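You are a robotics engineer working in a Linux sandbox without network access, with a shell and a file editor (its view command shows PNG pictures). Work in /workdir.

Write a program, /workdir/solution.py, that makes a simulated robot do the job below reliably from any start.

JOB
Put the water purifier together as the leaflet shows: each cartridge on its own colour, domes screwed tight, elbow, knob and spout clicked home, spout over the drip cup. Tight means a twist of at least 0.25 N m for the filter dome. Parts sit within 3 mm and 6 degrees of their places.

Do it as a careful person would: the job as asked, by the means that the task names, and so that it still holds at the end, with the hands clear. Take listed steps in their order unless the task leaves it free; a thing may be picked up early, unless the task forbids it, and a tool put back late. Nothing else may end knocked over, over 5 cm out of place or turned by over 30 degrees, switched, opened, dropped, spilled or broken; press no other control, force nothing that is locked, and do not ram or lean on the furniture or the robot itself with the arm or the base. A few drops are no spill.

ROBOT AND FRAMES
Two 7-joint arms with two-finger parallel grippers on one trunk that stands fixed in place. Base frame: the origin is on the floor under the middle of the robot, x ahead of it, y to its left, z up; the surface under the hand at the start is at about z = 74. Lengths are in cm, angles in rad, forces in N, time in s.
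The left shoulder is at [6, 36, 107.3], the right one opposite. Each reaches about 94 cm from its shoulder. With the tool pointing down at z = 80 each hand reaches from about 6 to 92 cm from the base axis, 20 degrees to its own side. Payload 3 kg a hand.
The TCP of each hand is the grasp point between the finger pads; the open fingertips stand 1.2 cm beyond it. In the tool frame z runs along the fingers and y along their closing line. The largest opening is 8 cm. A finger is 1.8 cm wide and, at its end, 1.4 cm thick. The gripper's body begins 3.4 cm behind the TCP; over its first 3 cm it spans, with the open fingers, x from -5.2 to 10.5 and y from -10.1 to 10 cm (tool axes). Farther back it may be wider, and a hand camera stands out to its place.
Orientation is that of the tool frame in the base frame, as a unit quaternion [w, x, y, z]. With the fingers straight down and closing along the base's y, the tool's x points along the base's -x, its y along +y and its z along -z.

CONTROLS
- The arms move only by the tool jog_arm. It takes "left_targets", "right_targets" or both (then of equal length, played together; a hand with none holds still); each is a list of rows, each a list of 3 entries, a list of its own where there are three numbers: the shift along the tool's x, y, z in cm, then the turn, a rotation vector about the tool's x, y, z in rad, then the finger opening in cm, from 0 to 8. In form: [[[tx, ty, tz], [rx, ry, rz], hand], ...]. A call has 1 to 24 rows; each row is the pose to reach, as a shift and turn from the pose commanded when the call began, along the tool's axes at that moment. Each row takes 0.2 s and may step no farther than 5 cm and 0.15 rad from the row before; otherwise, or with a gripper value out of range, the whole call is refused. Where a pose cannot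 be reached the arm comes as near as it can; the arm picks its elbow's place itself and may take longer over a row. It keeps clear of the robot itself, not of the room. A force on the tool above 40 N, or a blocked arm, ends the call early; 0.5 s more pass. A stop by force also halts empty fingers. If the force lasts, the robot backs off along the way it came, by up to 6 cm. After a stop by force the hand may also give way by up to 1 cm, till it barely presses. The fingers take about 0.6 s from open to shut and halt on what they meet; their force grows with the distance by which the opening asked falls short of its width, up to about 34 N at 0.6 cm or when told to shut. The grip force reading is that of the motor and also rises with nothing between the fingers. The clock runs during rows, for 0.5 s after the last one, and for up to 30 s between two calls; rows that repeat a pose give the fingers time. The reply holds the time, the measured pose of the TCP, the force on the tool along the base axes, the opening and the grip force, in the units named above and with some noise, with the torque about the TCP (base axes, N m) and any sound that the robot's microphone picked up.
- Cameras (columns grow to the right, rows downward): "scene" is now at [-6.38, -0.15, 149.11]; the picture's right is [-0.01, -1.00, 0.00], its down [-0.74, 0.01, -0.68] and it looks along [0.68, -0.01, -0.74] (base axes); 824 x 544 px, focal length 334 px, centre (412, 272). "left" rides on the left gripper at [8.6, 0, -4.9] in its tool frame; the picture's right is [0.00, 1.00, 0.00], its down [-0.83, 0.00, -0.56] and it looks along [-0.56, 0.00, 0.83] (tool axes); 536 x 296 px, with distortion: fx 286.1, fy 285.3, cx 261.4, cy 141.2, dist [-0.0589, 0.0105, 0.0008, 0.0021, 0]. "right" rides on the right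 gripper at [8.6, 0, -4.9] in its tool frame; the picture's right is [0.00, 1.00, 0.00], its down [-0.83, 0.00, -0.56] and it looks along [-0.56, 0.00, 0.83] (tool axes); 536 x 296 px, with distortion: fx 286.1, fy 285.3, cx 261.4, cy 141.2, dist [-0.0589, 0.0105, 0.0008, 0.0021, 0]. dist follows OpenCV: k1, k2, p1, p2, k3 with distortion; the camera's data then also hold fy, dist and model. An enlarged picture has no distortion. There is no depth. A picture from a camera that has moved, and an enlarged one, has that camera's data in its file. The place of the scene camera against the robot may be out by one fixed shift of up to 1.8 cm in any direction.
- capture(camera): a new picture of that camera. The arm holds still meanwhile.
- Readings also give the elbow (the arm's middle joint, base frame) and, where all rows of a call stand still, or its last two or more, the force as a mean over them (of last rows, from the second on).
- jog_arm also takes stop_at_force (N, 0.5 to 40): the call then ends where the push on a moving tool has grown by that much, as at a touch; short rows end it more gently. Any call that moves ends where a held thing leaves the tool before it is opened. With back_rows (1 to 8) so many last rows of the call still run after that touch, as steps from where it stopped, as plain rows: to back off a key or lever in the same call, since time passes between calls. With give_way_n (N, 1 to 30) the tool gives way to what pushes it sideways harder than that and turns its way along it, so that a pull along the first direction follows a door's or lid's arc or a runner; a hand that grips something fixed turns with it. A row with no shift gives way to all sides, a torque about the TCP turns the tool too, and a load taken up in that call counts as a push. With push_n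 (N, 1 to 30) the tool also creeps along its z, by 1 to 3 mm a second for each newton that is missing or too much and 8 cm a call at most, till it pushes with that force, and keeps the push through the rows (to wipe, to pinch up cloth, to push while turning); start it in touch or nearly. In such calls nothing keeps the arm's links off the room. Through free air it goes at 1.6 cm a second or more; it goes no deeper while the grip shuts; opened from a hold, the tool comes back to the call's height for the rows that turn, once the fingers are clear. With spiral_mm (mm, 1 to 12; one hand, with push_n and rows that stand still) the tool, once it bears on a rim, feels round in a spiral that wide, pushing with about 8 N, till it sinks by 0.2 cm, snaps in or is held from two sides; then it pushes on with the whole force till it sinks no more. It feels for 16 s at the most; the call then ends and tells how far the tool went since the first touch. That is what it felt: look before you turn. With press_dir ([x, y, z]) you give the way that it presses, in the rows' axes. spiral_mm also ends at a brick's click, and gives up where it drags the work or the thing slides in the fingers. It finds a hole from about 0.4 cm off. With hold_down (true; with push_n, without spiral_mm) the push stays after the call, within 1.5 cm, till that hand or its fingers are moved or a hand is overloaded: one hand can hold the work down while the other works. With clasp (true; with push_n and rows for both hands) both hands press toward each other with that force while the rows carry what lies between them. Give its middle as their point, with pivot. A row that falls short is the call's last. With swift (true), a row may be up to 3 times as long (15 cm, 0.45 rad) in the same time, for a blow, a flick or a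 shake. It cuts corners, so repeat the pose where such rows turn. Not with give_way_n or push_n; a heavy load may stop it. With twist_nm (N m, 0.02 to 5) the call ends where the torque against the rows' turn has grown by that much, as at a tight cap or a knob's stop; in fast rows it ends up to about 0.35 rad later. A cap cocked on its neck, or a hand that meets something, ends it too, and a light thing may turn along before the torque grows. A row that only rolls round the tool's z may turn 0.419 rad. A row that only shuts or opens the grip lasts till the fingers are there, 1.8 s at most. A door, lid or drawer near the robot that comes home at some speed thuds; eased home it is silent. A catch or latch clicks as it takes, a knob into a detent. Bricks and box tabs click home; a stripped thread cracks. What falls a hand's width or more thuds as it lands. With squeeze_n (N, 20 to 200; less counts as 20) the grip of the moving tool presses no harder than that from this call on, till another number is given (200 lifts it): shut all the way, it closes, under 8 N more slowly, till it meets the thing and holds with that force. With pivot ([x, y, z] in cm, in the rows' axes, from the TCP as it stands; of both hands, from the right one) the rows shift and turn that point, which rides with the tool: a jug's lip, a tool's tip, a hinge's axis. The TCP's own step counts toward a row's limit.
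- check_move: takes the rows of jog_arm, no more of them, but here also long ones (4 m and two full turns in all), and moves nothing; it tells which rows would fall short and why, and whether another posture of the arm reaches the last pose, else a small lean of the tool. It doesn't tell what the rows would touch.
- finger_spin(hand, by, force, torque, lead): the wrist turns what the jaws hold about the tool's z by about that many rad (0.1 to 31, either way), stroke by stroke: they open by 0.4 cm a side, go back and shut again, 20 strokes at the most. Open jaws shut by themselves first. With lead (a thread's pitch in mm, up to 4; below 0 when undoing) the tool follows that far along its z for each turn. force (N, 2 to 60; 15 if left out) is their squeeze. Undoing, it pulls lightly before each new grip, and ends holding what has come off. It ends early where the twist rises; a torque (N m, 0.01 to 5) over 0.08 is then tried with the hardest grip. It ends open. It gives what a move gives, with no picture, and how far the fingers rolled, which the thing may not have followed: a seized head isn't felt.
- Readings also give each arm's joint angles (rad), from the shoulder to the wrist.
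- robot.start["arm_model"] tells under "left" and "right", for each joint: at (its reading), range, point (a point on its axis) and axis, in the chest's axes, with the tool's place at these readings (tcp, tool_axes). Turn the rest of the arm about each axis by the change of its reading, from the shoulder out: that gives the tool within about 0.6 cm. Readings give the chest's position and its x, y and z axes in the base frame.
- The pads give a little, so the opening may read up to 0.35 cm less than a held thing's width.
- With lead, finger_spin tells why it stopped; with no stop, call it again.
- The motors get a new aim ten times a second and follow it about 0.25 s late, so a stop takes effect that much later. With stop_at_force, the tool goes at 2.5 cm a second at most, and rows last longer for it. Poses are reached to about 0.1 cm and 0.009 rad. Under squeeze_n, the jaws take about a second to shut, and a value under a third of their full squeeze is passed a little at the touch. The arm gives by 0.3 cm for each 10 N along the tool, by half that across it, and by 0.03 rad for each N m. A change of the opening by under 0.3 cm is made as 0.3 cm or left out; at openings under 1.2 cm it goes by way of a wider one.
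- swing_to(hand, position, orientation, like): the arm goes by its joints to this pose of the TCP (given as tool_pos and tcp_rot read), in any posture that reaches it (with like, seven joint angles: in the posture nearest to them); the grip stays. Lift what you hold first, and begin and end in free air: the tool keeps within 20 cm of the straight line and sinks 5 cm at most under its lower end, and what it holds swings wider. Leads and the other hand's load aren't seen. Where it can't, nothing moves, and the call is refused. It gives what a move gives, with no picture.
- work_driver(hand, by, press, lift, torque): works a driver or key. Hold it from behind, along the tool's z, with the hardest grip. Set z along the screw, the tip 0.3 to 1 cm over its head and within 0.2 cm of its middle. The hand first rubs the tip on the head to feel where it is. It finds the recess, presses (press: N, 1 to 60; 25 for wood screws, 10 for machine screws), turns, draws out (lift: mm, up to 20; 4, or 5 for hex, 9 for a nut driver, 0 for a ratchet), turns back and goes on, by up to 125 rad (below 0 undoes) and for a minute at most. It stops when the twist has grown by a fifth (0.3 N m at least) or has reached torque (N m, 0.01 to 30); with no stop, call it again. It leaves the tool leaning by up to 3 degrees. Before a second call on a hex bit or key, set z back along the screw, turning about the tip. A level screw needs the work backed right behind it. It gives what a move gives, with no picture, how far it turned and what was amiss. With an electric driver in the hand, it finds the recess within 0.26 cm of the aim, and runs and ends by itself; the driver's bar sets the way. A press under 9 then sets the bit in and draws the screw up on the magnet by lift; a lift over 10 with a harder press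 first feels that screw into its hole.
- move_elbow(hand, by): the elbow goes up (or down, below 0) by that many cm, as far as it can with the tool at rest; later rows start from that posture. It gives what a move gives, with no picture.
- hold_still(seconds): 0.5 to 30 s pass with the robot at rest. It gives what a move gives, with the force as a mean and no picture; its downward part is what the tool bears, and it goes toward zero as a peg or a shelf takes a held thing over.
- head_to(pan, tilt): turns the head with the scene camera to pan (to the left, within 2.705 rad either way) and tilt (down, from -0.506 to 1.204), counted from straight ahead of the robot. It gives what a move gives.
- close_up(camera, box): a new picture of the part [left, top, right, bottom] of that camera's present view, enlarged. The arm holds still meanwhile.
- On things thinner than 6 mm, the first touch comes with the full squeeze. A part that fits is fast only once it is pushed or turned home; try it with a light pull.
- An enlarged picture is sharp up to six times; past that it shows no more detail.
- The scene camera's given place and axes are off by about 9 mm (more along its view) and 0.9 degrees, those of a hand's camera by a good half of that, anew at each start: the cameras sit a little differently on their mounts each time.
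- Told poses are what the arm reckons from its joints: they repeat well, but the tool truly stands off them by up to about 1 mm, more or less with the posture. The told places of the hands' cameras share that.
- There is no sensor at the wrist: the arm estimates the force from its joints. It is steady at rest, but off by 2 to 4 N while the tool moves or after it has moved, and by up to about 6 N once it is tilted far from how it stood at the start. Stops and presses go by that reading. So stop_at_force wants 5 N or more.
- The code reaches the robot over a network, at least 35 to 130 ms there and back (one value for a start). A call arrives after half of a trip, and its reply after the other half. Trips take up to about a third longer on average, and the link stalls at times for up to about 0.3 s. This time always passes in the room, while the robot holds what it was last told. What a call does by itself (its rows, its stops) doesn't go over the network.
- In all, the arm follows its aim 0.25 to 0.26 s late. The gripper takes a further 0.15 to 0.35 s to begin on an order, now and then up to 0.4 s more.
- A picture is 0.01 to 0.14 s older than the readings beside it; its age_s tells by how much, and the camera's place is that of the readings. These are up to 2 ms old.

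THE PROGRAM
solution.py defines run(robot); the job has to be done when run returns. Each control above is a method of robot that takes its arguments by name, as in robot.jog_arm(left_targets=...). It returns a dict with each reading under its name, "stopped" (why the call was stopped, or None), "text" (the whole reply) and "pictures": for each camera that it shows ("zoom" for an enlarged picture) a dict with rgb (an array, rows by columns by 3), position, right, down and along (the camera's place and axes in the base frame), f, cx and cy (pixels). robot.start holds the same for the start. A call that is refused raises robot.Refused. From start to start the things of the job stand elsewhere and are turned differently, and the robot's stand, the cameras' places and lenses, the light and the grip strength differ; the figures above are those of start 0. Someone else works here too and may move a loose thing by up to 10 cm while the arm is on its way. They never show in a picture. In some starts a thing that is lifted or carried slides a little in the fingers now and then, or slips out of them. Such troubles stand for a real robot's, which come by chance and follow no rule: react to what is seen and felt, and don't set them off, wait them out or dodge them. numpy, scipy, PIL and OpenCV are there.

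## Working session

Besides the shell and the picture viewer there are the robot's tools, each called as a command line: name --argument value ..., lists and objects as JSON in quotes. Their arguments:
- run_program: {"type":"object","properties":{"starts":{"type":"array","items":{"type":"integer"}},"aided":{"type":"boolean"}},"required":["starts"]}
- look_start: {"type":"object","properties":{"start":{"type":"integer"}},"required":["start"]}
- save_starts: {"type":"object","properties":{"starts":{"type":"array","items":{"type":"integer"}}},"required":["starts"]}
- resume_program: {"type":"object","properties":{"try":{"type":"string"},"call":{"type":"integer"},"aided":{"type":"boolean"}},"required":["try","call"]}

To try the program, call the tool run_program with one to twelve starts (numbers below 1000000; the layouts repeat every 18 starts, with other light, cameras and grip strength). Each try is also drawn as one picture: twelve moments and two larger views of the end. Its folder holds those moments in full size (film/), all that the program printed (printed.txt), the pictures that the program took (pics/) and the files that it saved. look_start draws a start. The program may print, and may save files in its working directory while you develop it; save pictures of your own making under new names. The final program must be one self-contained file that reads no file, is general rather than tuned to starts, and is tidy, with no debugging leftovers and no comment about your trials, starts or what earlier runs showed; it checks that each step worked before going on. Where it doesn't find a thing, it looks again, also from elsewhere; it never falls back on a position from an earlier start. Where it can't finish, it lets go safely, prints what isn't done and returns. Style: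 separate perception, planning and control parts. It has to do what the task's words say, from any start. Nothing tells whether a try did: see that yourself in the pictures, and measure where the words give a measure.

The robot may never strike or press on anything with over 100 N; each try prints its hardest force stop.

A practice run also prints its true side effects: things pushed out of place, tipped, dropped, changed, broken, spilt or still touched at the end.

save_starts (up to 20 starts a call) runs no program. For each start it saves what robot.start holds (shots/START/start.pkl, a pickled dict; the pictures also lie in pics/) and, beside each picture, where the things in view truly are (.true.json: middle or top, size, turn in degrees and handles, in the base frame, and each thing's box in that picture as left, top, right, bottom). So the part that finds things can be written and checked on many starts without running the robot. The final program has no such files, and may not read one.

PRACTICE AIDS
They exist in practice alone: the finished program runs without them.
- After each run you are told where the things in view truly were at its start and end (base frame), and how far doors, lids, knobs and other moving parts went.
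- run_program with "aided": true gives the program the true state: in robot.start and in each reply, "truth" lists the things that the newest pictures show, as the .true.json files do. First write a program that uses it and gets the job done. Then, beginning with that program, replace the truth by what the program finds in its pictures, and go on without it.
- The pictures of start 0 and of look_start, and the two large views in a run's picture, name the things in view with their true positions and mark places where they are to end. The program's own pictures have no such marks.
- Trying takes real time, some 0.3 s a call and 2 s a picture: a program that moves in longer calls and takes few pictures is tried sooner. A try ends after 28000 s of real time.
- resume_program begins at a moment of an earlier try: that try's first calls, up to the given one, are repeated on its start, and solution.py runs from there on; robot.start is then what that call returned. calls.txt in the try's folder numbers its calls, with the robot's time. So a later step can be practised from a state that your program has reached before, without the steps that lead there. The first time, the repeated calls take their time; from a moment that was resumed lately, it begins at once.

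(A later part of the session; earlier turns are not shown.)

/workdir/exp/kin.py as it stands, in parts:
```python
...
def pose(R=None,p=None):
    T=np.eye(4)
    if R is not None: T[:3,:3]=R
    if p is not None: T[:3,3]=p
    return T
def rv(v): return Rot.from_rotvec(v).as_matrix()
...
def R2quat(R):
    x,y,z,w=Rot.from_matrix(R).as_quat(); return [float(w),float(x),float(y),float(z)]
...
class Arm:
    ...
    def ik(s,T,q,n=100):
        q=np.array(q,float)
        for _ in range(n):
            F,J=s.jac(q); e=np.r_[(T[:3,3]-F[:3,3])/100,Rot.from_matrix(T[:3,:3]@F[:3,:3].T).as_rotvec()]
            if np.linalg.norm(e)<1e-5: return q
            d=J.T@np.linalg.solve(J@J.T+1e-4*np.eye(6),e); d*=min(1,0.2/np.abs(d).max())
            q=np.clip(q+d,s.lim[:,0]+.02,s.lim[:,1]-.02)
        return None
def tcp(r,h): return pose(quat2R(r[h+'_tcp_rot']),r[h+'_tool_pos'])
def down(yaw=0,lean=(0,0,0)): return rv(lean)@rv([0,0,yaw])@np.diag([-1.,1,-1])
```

run_program --starts '[2]'

```text
start 2: the program ran to its end; ended at 30 s after 21 calls; force stops 0; side effects: none; picture: runs/004_start2/film.png
truly, at the start (base frame, cm): purifier base middle [67.0, -18.6, 77.1], turned -94.0 degrees; sealing ring middle [51.6, -3.9, 75.7], turned -97.0 degrees; sediment cartridge middle [53.0, 14.5, 78.2], turned -60.0 degrees; cartridge stopper middle [43.1, -4.1, 75.3], turned 176.0 degrees; sealing ring middle [50.8, -11.4, 75.7], turned -97.0 degrees; carbon cartridge middle [55.4, 6.6, 78.2], turned -165.0 degrees; cartridge stopper middle [40.9, -41.4, 75.3], turned -132.0 degrees; sealing ring middle [49.9, -18.8, 75.7], turned -97.0 degrees; mineral cartridge middle [67.2, 14.5, 78.2], turned -165.0 degrees; cartridge stopper middle [54.2,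 -25.7, 75.3], turned -98.0 degrees; drip cup middle [61.2, -53.1, 74.9], turned 4.0 degrees; drip grid middle [38.5, -50.4, 75.1], turned -1.0 degrees; filter dome middle [47.2, -52.4, 76.7], turned -125.0 degrees; filter dome middle [65.2, -43.5, 76.7], turned -118.0 degrees; filter dome middle [78.6, -44.4, 76.7], turned -165.0 degrees; hose elbow middle [43.4, 6.3, 75.0], turned -107.0 degrees
truly, at the end (base frame, cm): purifier base middle [67.0, -18.6, 77.1], turned -94.0 degrees; sealing ring middle [51.6, -3.9, 75.7], turned -97.0 degrees; sediment cartridge middle [53.0, 14.5, 78.2], turned -60.0 degrees; cartridge stopper middle [43.1, -4.1, 75.3], turned 176.0 degrees; sealing ring middle [50.8, -11.4, 75.7], turned -97.0 degrees; carbon cartridge middle [55.4, 6.6, 78.2], turned -165.0 degrees; cartridge stopper middle [40.9, -41.4, 75.3], turned -132.0 degrees; sealing ring middle [49.9, -18.8, 75.7], turned -97.0 degrees; mineral cartridge middle [67.2, 14.5, 78.2], turned -165.0 degrees; cartridge stopper middle [54.2, -25.7, 75.3], turned -98.0 degrees; drip cup middle [61.2, -53.1, 74.9], turned 4.0 degrees; drip grid middle [38.5, -50.4, 75.1], turned -1.0 degrees; filter dome middle [47.2, -52.4, 76.7], turned -125.0 degrees; filter dome middle [65.2, -43.5, 76.7], turned -118.0 degrees; filter dome middle [78.6, -44.4, 76.7], turned -165.0 degrees; hose elbow middle [43.4, 6.3, 75.0], turned -107.0 degrees
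[-0.2, -1.6, 0.4] [-0.108, -0.403, 0.476, 2.505, 0.211, 1.007, 0.216]
[45.01, -20.05, 104.97] [0.002, -0.002, 1.0, -0.001] [-0.2, -1.5, 0.4] [-0.108, -0.403, 0.476, 2.505, 0.211, 1.007, 0.216]
[45.0, -20.05, 104.97] [0.002, -0.002, 1.0, -0.001] [-0.1, -1.6, 0.4] [-0.108, -0.403, 0.476, 2.505, 0.211, 1.007, 0.216]
0.6238706111907959 dict_keys(['stopped', 'text', 'taken', 'pictures']) taken
0.47252368927001953 dict_keys(['stopped', 'text', '2.91 times; it has an f, cx and cy of its own', 'pictures']) 2.91 times; it has an f, cx and cy of its own {'position': array([ 36.48, -20.03, 109.77]), 'right': array([-0.004,  1.   , -0.002]), 'down': array([0.825, 0.004, 0.565]), 'along': array([ 0.565,  0.001, -0.825]), 'f': 833.0, 'cx': 301.6, 'cy': 120.7, 'age_s': 0.116, 'rgb': (294, 536, 3)}
{'stopped': None, 'text': 'right hand would fall short: row 1 (row 1: the arm is stretched; short by 22.3 cm and 0.0 rad; no clear posture reaches the last pose from here)', 'right hand would fall short': 'row 1 (row 1: the arm is stretched; short by 22.3 cm and 0.0 rad; no clear posture reaches the last pose from here)', 'pictures': {}}
{'stopped': None, 'text': 'right hand would fall short: row 1 (row 1: joint 2, 7 at its end (1 is at the shoulder); short by 0.2 cm and 0.349 rad; another posture of the arm reaches the last pose)', 'right hand would fall short': 'row 1 (row 1: joint 2, 7 at its end (1 is at the shoulder); short by 0.2 cm and 0.349 rad; another posture of the arm reaches the last pose)', 'pictures': {}}
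clock: 29.5
left_tool_pos: [39.97, 45.02, 114.96]
left_tcp_rot: [0.001, 0.001, 1.0, 0.0]
left_ft_force: [1.0, -0.9, 0.4]
left_moment: [0.19, 0.07, 0.06]
left_width: 8.0
left_gripper_force: 0.1
left_joint angles: [-0.003, -0.679, -0.204, 2.485, -0.131, 1.325, -0.134]
left_elbow: [-7.5, 37.6, 136.99]
right_tool_pos: [45.01, -20.05, 104.97]
right_tcp_rot: [0.002, -0.002, 1.0, -0.001]
right_ft_force: [-0.1, -1.5, 0.4]
right_moment: [0.29, 0.06, 0.11]
right_width: 8.0
right_gripper_force: 0.0
right_joint angles: [-0.108, -0.403, 0.476, 2.505, 0.211, 1.007, 0.216]
right_elbow: [0.8, -31.6, 139.2]
chest position: [-0.01, 0.02, 107.3]
chest axes: [[1.0, 0.0, 0.0], [0.0, 1.0, 0.0], [0.0, 0.0, 1.0]]
head pan, tilt: [-0.3, 0.899]
{'position': array([ -7.35,  -2.79, 148.41]), 'right': array([-0.295, -0.955,  0.   ]), 'down': array([-0.748,  0.231, -0.623]), 'along': array([ 0.595, -0.184, -0.782]), 'f': 419.4, 'cx': 412.0, 'cy': 272.0, 'age_s': 0.107, 'rgb': (544, 824, 3)}
```

```bash
cd /workdir; d=$(ls -d runs/* | tail -1); ls $d; cat $d/printed.txt
```

```text
calls.txt
film
film.png
log.pkl
pics
printed.txt
solution.py
/workdir/runs/004_start2 True 2
swing left dt 2.5 real 2.4 dq [ 0.004 -0.003 -0.003  0.002 -0.002 -0.002 -0.001] err [-0.04  0.01  0.03] [ 0.    -0.002 -0.002] None
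clock: 2.5
left_tool_pos: [39.96, 45.01, 115.03]
left_tcp_rot: [0.001, 0.001, 1.0, 0.0]
left_ft_force: [0.4, -0.5, -1.7]
left_moment: [0.17, -0.08, -0.06]
left_width: 8.0
left_gripper_force: 0.0
left_joint angles: [-0.003, -0.679, -0.204, 2.484, -0.131, 1.326, -0.134]
left_elbow: [-7.57, 37.6, 137.01]
right_tool_pos: [53.97, -35.27, 100.36]
right_tcp_rot: [-0.001, -0.001, 1.0, 0.0]
right_ft_force: [-1.0, -1.2, 0.0]
right_moment: [0.15, -0.04, -0.1]
right_width: 8.0
right_gripper_force: 0.0
right_joint angles: [0.003, -0.113, 0.012, 2.389, 0.002, 0.867, 0.012]
right_elbow: [10.58, -35.9, 139.6]
chest position: [-0.01, 0.01, 107.3]
chest axes: [[1.0, 0.0001, -0.0001], [-0.0001, 1.0, 0.0001], [0.0001, -0.0001, 1.0]]
head pan, tilt: [-0.239, 0.829]
swing right dt 1.4 real 1.9 dq [-0.001  0.     0.001  0.     0.002  0.001  0.001] err [-0.05  0.   -0.06] [ 0.     0.002 -0.002] None
swing right dt 1.6 real 2.0 dq [ 0.012  0.001 -0.01   0.002 -0.006 -0.006  0.006] err [0.02 0.   0.03] [ 0.    -0.004  0.   ] None
jog right 2 dt 1.0 real 1.4 q [-0.319 -0.454  0.67   2.494  0.325  1.042  0.131] dq [ 0.014  0.007 -0.013 -0.001 -0.007  0.003  0.007] err [-0.06  0.04 -0.04] [0.002 0.006 0.   ] None
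jog right 4 dt 1.4 real 1.8 q [-0.44   0.094  0.745  2.035 -0.077  1.042  0.342] dq [ 0.047  0.001 -0.047 -0.007  0.     0.007 -0.001] err [0.08 0.01 0.05] [-0.004  0.002  0.   ] None
jog right 5 dt 1.6 real 2.1 q [-0.087  0.431  0.796  1.681 -0.332  1.169  0.798] dq [ 0.001 -0.003  0.     0.002  0.001 -0.     0.005] err [-0.06 -0.06  0.02] [-0.002  0.    -0.004] None
jog right 8 dt 2.2 real 2.3 q [-0.211  0.503  0.962  1.674 -0.438  1.194 -0.152] dq [-0.003  0.002  0.004  0.001 -0.002 -0.004 -0.006] err [ 0.01  0.05 -0.02] [ 0.004 -0.003  0.008] None
jog right 15 dt 3.7 real 4.9 q [ 0.051  0.384  0.623  1.686 -0.244  1.15   1.747] dq [ 0.017 -0.006 -0.02   0.003  0.008 -0.002  0.003] err [-0.05 -0.02  0.05] [-0.001 -0.002 -0.008] None
jog right 9 dt 2.4 real 2.3 q [ 0.058  0.176  0.572  2.087 -1.061  0.531  1.435] dq [-0.018 -0.     0.015  0.002 -0.001 -0.006 -0.004] err [ 0.   -0.04  0.02] [ 0.004 -0.     0.006] None
jog right 7 dt 2.2 real 2.7 q [-0.628  0.504  1.223  2.021  0.241  0.6    0.291] dq [-0.031  0.042  0.04   0.003 -0.086 -0.015  0.06 ] err [ 0.09  0.01 -0.03] [-0.006 -0.001 -0.003] None
jog right 10 dt 2.8 real 3.0 q [ 0.415  0.737  0.548  1.14  -0.785  1.915  0.892] dq [ 0.011 -0.008 -0.023  0.002  0.022 -0.008 -0.006] err [-0.05  0.05  0.06] [ 0.007  0.004 -0.001] None
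jog right 7 dt 2.0 real 2.0 q [-0.106 -0.405  0.473  2.508  0.216  1.002  0.211] dq [ 0.028  0.001 -0.026  0.007 -0.009 -0.011  0.002] err [ 0.   -0.02 -0.03] [ 0.004 -0.006  0.006] None
clock: 24.8
left_tool_pos: [39.99, 45.03, 114.94]
left_tcp_rot: [0.001, 0.001, 1.0, 0.0]
left_ft_force: [1.1, -0.8, 0.2]
left_moment: [0.14, 0.02, -0.01]
left_width: 8.0
left_gripper_force: 0.1
left_joint angles: [-0.003, -0.677, -0.204, 2.484, -0.131, 1.325, -0.134]
left_elbow: [-7.5, 37.6, 136.99]
right_tool_pos: [45.0, -20.02, 104.97]
right_tcp_rot: [0.003, -0.003, 1.0, 0.002]
right_ft_force: [-0.2, -1.7, 0.8]
right_moment: [0.34, 0.02, 0.01]
right_width: 8.0
right_gripper_force: 0.1
right_joint angles: [-0.106, -0.405, 0.473, 2.508, 0.216, 1.002, 0.211]
right_elbow: [0.69, -31.7, 139.2]
right joints allow a turn about the tool's z of: [2.443, -4.189]
chest position: [0.0, 0.04, 107.3]
chest axes: [[1.0, -0.0001, -0.0001], [0.0001, 1.0, -0.0002], [0.0001, 0.0002, 1.0]]
head pan, tilt: [-0.239, 0.829]
[45.01, -20.05, 104.97] [0.002, -0.002, 1.0, -0.001] [-0.2, -1.6, 0.4] [-0.108, -0.403, 0.476, 2.505, 0.211, 1.007, 0.216]
[45.01, -20.05, 104.97] [0.002, -0.002, 1.0, -0.001] [-0.2, -1.5, 0.4] [-0.108, -0.403, 0.476, 2.505, 0.211, 1.007, 0.216]
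[45.0, -20.05, 104.97] [0.002, -0.002, 1.0, -0.001] [-0.1, -1.6, 0.4] [-0.108, -0.403, 0.476, 2.505, 0.211, 1.007, 0.216]
0.6238706111907959 dict_keys(['stopped', 'text', 'taken', 'pictures']) taken
0.47252368927001953 dict_keys(['stopped', 'text', '2.91 times; it has an f, cx and cy of its own', 'pictures']) 2.91 times; it has an f, cx and cy of its own {'position': array([ 36.48, -20.03, 109.77]), 'right': array([-0.004,  1.   , -0.002]), 'down': array([0.825, 0.004, 0.565]), 'along': array([ 0.565,  0.001, -0.825]), 'f': 833.0, 'cx': 301.6, 'cy': 120.7, 'age_s': 0.116, 'rgb': (294, 536, 3)}
{'stopped': None, 'text': 'right hand would fall short: row 1 (row 1: the arm is stretched; short by 22.3 cm and 0.0 rad; no clear posture reaches the last pose from here)', 'right hand would fall short': 'row 1 (row 1: the arm is stretched; short by 22.3 cm and 0.0 rad; no clear posture reaches the last pose from here)', 'pictures': {}}
{'stopped': None, 'text': 'right hand would fall short: row 1 (row 1: joint 2, 7 at its end (1 is at the shoulder); short by 0.2 cm and 0.349 rad; another posture of the arm reaches the last pose)', 'right hand would fall short': 'row 1 (row 1: joint 2, 7 at its end (1 is at the shoulder); short by 0.2 cm and 0.349 rad; another posture of the arm reaches the last pose)', 'pictures': {}}
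clock: 29.5
left_tool_pos: [39.97, 45.02, 114.96]
left_tcp_rot: [0.001, 0.001, 1.0, 0.0]
left_ft_force: [1.0, -0.9, 0.4]
left_moment: [0.19, 0.07, 0.06]
left_width: 8.0
left_gripper_force: 0.1
left_joint angles: [-0.003, -0.679, -0.204, 2.485, -0.131, 1.325, -0.134]
left_elbow: [-7.5, 37.6, 136.99]
right_tool_pos: [45.01, -20.05, 104.97]
right_tcp_rot: [0.002, -0.002, 1.0, -0.001]
right_ft_force: [-0.1, -1.5, 0.4]
right_moment: [0.29, 0.06, 0.11]
right_width: 8.0
right_gripper_force: 0.0
right_joint angles: [-0.108, -0.403, 0.476, 2.505, 0.211, 1.007, 0.216]
right_elbow: [0.8, -31.6, 139.2]
chest position: [-0.01, 0.02, 107.3]
chest axes: [[1.0, 0.0, 0.0], [0.0, 1.0, 0.0], [0.0, 0.0, 1.0]]
head pan, tilt: [-0.3, 0.899]
{'position': array([ -7.35,  -2.79, 148.41]), 'right': array([-0.295, -0.955,  0.   ]), 'down': array([-0.748,  0.231, -0.623]), 'along': array([ 0.595, -0.184, -0.782]), 'f': 419.4, 'cx': 412.0, 'cy': 272.0, 'age_s': 0.107, 'rgb': (544, 824, 3)}
```

```bash
cd /workdir
cat > exp/ex.py <<'E'
import sys,os,time,pickle
from kin import *
np.set_printoptions(precision=3,suppress=True,linewidth=150)
CAM=pose(np.array([[0,1,0],[-0.8265,0,-0.563],[-0.563,0,0.8265]]).T,[8.6,0,-4.9])
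def look(P,az,el,dist,roll=0):
    "tool pose whose camera sees P from azimuth az (deg, 0 = camera on robot side looking +x), elevation el"
    az,el=np.radians([az,el]); a=np.array([np.cos(az)*np.cos(el),np.sin(az)*np.cos(el),-np.sin(el)])
    r=np.array([-np.sin(az),np.cos(az),0]); d=np.cross(a,r)
    C=pose(np.array([r,d,a]).T@rv([0,0,np.radians(roll)]),np.array(P)-dist*a)
    return C@np.linalg.inv(CAM)
class X:
    def __init__(s,robot):
        s.robot=robot; s.r=robot.start; s.pics=[]
        m=s.r.get('arm_model') or pickle.load(open('/workdir/shots/0/start.pkl','rb'))['arm_model']
        s.A={h:Arm(m[h],np.array([0,0,107.3])) for h in('left','right')}
        s.cmd={h:tcp(s.r,h) for h in s.A}; s.w={h:s.r[h+'_width'] for h in s.A}; s.truth={}
    def q(s,h): return np.array(s.r[h+'_joint angles'])
    def T(s,h): return tcp(s.r,h)
    def solve(s,h,T):
        rng=np.random.default_rng(0); best=None
        for k in range(12):
            q0=np.array([0,0,0,2.2,0,1,0.])+(rng.normal(size=7)*[.4,.3,.4,.2,.8,.4,1.2] if k else 0)
            q=s.A[h].ik(T,np.clip(q0,*s.A[h].lim.T))
            if q is not None:
                c=np.sum((q-[0,0,0,2.2,0,1,0])**2*[2,1,2,.5,.5,.3,.2])
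                if best is None or c<best[0]: best=(c,q)
        return None if best is None else best[1]
    def swing(s,h,T):
        q=s.solve(h,T)
        if q is None: print('no ik'); return None
        try: s.r=s.robot.swing_to(hand=h,position=[float(x) for x in T[:3,3]],orientation=R2quat(T[:3,:3]),like=[float(x) for x in q])
        except s.robot.Refused as e: print('refused',e); return None
        s.cmd[h]=T
        if s.r['stopped']: print('STOP',s.r['stopped']); s.cmd[h]=s.T(h)
        return s.r
    def jog(s,h,T=None,w=None,step=4,hold=0,say=False,**kw):
        if T is None: T=s.cmd[h]
        if w is not None: s.w[h]=w
        D=np.linalg.inv(s.cmd[h])@T; v=Rot.from_matrix(D[:3,:3]).as_rotvec()
        n=min(24-hold,int(max(np.linalg.norm(D[:3,3])/step,np.linalg.norm(v)/.14))+1)
        rows=[[list(D[:3,3]*min(1,(i+1)/n)),list(v*min(1,(i+1)/n)),s.w[h]] for i in range(n+hold)]
        c=s.r['clock']; s.r=s.robot.jog_arm(**{h+'_targets':rows},**kw)
        s.cmd[h]=s.T(h) if s.r['stopped'] or 'push_n' in kw else T
        if say or s.r['stopped']: s.say(h,s.r['clock']-c)
        return s.r
    def rel(s,h,d,**kw): return s.jog(h,pose(None,d)@s.cmd[h],**kw)
    def say(s,h,dt=0):
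        r=s.r; print('  ',h,'dt %.1f'%dt,r[h+'_tool_pos'],'F',r[h+'_ft_force'],'M',r[h+'_moment'],'w',r[h+'_width'],r[h+'_gripper_force'],'|',r['text'].split('head pan, tilt')[-1].split('\n',1)[1:] )
    def shot(s,h,P=None,span=None,tag=''):
        if P is None: r=s.robot.capture(camera=h); p=r['pictures'][h]
        else:
            if h=='scene': c=s.scene; C=pose(np.array([c['right'],c['down'],c['along']]).T,c['position']); f,cx,cy,asp=c['f'],c['cx'],c['cy'],824/544
            else: C=s.T(h)@CAM; f,cx,cy,asp=286,261,141,536/296
            x=np.linalg.inv(C)@np.r_[P,1]; u,v=x[:2]/x[2]*f+[cx,cy]; b=span/2/x[2]*f
            r=s.robot.close_up(camera=h,box=[int(u-b*asp),int(v-b),int(u+b*asp),int(v+b)]); p=r['pictures']['zoom']
        if h=='scene' and P is None: s.scene=p
        p.update(cam=h,tag=tag,tool={k:s.T(k) for k in s.A},q={k:s.q(k) for k in s.A},width={k:s.r[k+'_width'] for k in s.A},truth=r.get('truth')); s.pics.append(p); return p
    def save(s): pickle.dump(s.pics,open('pics.pkl','wb'))
E
cat > exp/sheet.py <<'E'
import sys,pickle,glob,cv2,numpy as np
def sheet(ims,out,cols=3,w=536,h=296,tags=None):
    rows=(len(ims)+cols-1)//cols; W=np.zeros((rows*h,cols*w,3),np.uint8)
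    for i,m in enumerate(ims):
        k=min(w/m.shape[1],h/m.shape[0]); m=cv2.resize(np.ascontiguousarray(m),None,fx=k,fy=k,interpolation=cv2.INTER_AREA if k<1 else cv2.INTER_CUBIC)[:h,:w].copy()
        if tags: cv2.putText(m,str(tags[i]),(3,14),0,.5,(255,255,0),1)
        W[i//cols*h:i//cols*h+m.shape[0],i%cols*w:i%cols*w+m.shape[1]]=m
    cv2.imwrite(out,W[:,:,::-1])
if __name__=='__main__':
    d=sorted(glob.glob(f'/workdir/runs/{sys.argv[1]}*'))[-1]; P=pickle.load(open(d+'/pics.pkl','rb'))
    idx=eval(sys.argv[2]) if len(sys.argv)>2 else range(len(P)); idx=[i for i in idx if i<len(P)]
    sheet([P[i]['rgb'] for i in idx],'/workdir/pics/s.png',tags=[f"{i} {P[i]['tag']}" for i in idx],cols=int(sys.argv[3]) if len(sys.argv)>3 else 3); print(len(P))
E
cat > solution.py <<'E'
import sys; sys.path.insert(0,'/workdir/exp')
from ex import *
def run(robot):
    x=X(robot)
    x.swing('left',pose(down(),[40,35,112]))
    x.swing('right',pose(down(),[48,-15,105]))
    x.swing('left',look([48,-15,112],-90,0,45))
    for yaw in (0,-np.pi/2,np.pi/2,np.pi*.99):
        x.swing('right',pose(down(yaw),[48,-15,105]))
        x.shot('left',[48,-15,116],28,'hand')
        x.shot('left',[48,-15,108],10,'hand')
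    x.swing('right',pose(down(np.pi/2),[48,-15,105]))
    x.jog('right',w=0,hold=4); x.shot('left',[48,-15,108],10,'hand'); x.shot('right',tag='shut'); x.jog('right',w=8,hold=4)
    x.swing('left',look([48,-15,108],-90,-30,30)); x.shot('left',[48,-15,108],20,'hand')
    x.swing('left',pose(down(),[40,35,112]))
    B=np.array([67,-18.6,77.])
    for az,el,d in ((0,80,32),(0,50,34),(35,55,34),(-35,55,34)):
        if x.swing('right',look(B,az,el,d)):
            x.shot('right',B,19,'base')
            for dx,dy in ((4.5,10),(4.5,0),(4.5,-10),(-4.5,11.5),(-4.5,4),(-4.5,-4),(-4.5,-11.5)):
                x.shot('right',B+rv([0,0,np.radians(-4)])@[dx,dy,1],8 if dx>0 else 6,'base')
    for n,P,span in (('stopper',[43.1,-4.1,75.3],4),('ring',[50.8,-11.4,75.7],7),('knob',[42,-28,75],7),('dome',[65.2,-43.5,76.7],13),('cup',[61.2,-53.1,74.9],7),('grid',[38.5,-50.4,75.1],7)):
        for az,el,d in ((-30,75,24),(-70,50,30)):
            if P[1]<-40: az-=20; d+=6; el-=10
            if x.swing('right',look(P,az,el,d)): x.shot('right',P,span,n)
    x.swing('right',pose(down(),[45,-25,108]))
    for n,P,span in (('elbow',[43.4,6.3,75],6),('white',[53,14.5,78.2],11),('black',[55.4,6.6,78.2],11),('spout',[68,3.5,81],17)):
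        for az,el,d in ((0,80,26),(-40,45,33),(30,35,38)):
            if x.swing('left',look(P,az,el,d)): x.shot('left',P,span,n)
    x.save()
E
```

```text
(no output)
```

run_program --starts '[2]'

```text
start 2: the program ran to its end; ended at 122 s after 107 calls; force stops 0; side effects: none; picture: runs/005_start2/film.png
truly, at the start (base frame, cm): purifier base middle [67.0, -18.6, 77.1], turned -94.0 degrees; sealing ring middle [51.6, -3.9, 75.7], turned -97.0 degrees; sediment cartridge middle [53.0, 14.5, 78.2], turned -60.0 degrees; cartridge stopper middle [43.1, -4.1, 75.3], turned 176.0 degrees; sealing ring middle [50.8, -11.4, 75.7], turned -97.0 degrees; carbon cartridge middle [55.4, 6.6, 78.2], turned -165.0 degrees; cartridge stopper middle [40.9, -41.4, 75.3], turned -132.0 degrees; sealing ring middle [49.9, -18.8, 75.7], turned -97.0 degrees; mineral cartridge middle [67.2, 14.5, 78.2], turned -165.0 degrees; cartridge stopper middle [54.2, -25.7, 75.3], turned -98.0 degrees; drip cup middle [61.2, -53.1, 74.9], turned 4.0 degrees; drip grid middle [38.5, -50.4, 75.1], turned -1.0 degrees; filter dome middle [47.2, -52.4, 76.7], turned -125.0 degrees; filter dome middle [65.2, -43.5, 76.7], turned -118.0 degrees; filter dome middle [78.6, -44.4, 76.7], turned -165.0 degrees; hose elbow middle [43.4, 6.3, 75.0], turned -107.0 degrees
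truly, at the end (base frame, cm): purifier base middle [67.0, -18.6, 77.1], turned -94.0 degrees; sealing ring middle [51.6, -3.9, 75.7], turned -97.0 degrees; sediment cartridge middle [53.0, 14.5, 78.2], turned -60.0 degrees; cartridge stopper middle [43.1, -4.1, 75.3], turned 176.0 degrees; sealing ring middle [50.8, -11.4, 75.7], turned -97.0 degrees; carbon cartridge middle [55.4, 6.6, 78.2], turned -165.0 degrees; cartridge stopper middle [40.9, -41.4, 75.3], turned -132.0 degrees; sealing ring middle [49.9, -18.8, 75.7], turned -97.0 degrees; mineral cartridge middle [67.2, 14.5, 78.2], turned -165.0 degrees; cartridge stopper middle [54.2, -25.7, 75.3], turned -98.0 degrees; drip cup middle [61.2, -53.1, 74.9], turned 4.0 degrees; drip grid middle [38.5, -50.4, 75.1], turned -1.0 degrees; filter dome middle [47.2, -52.4, 76.7], turned -125.0 degrees; filter dome middle [65.2, -43.5, 76.7], turned -118.0 degrees; filter dome middle [78.6, -44.4, 76.7], turned -165.0 degrees; hose elbow middle [43.4, 6.3, 75.0], turned -107.0 degrees
refused it found no way there; nothing moved
```

```bash
cd /workdir; d=$(ls -d runs/* | tail -1); cat $d/printed.txt; python3 exp/sheet.py 005 "range(11)"
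```

```text
refused it found no way there; nothing moved
66
```

View /workdir/pics/s.png

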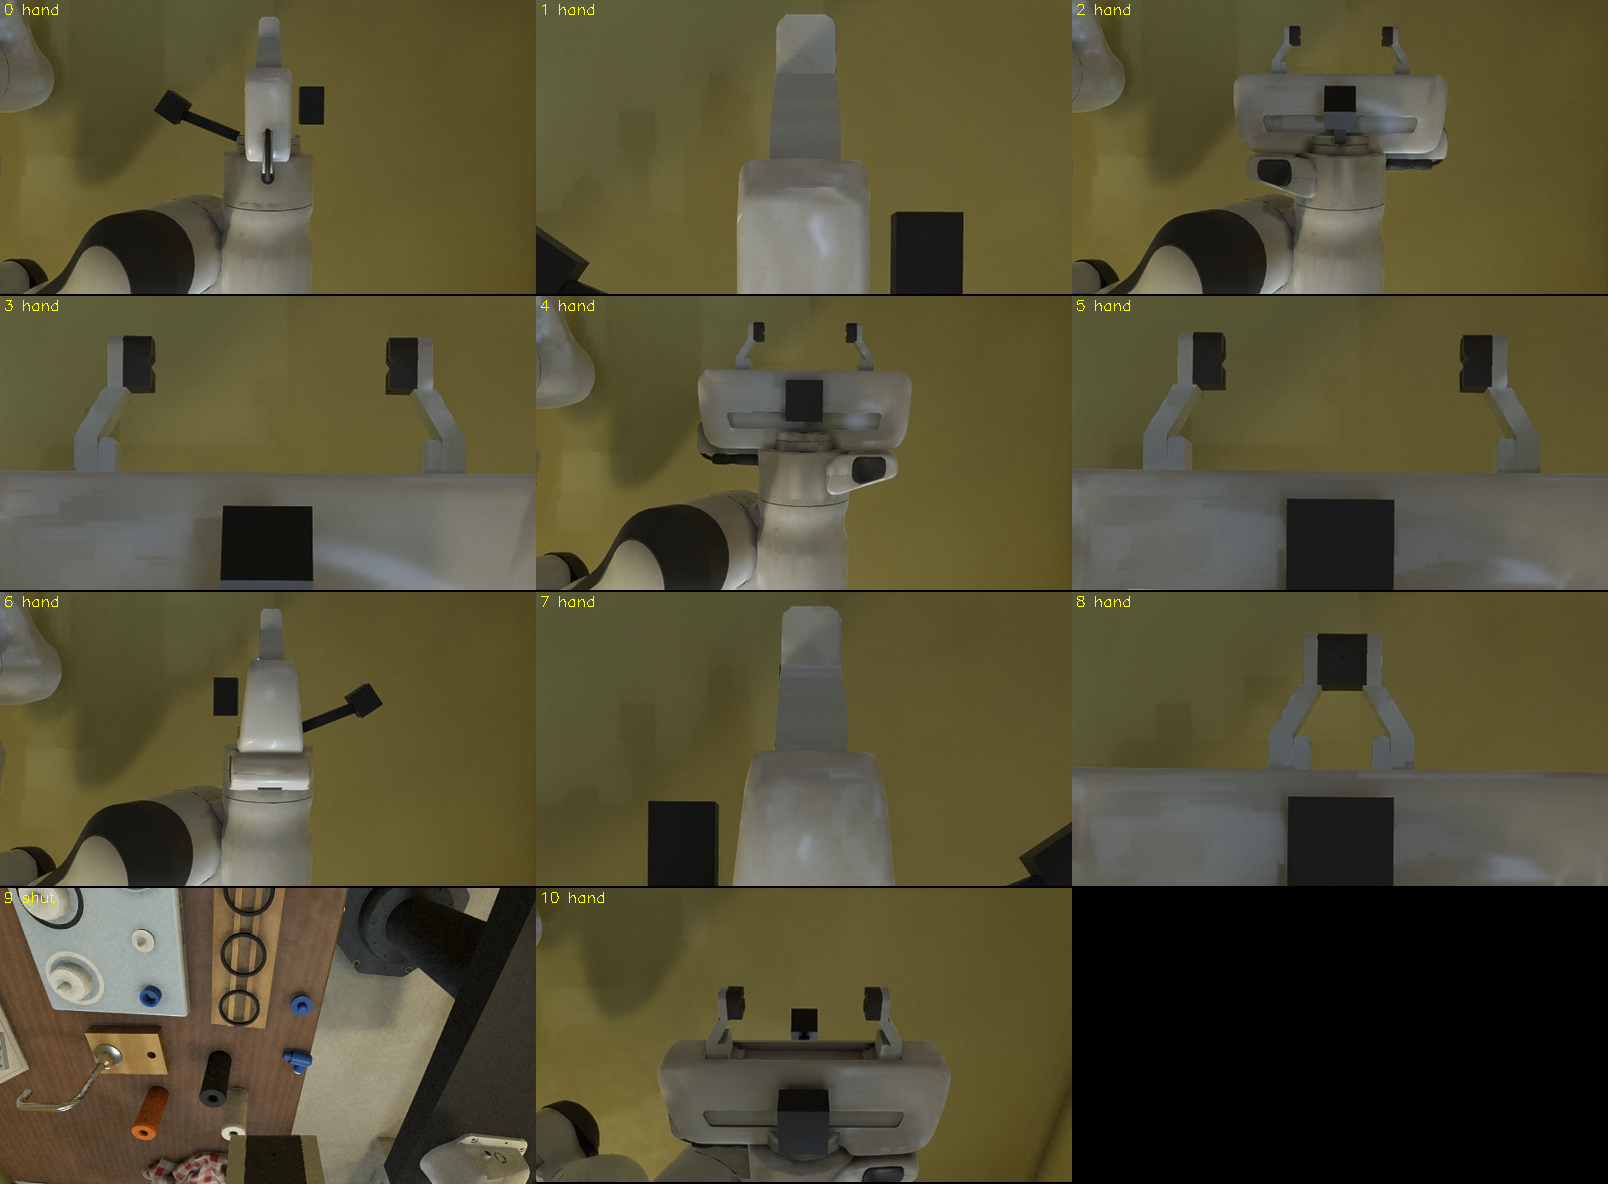

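```bash
cd /workdir; python3 exp/sheet.py 005 "[11,12,15,16,17,18,19,20,23,24,25,26]"; cp pics/s.png pics/s1.png; python3 exp/sheet.py 005 "range(43,66)" 4
```

```text
66
66
```

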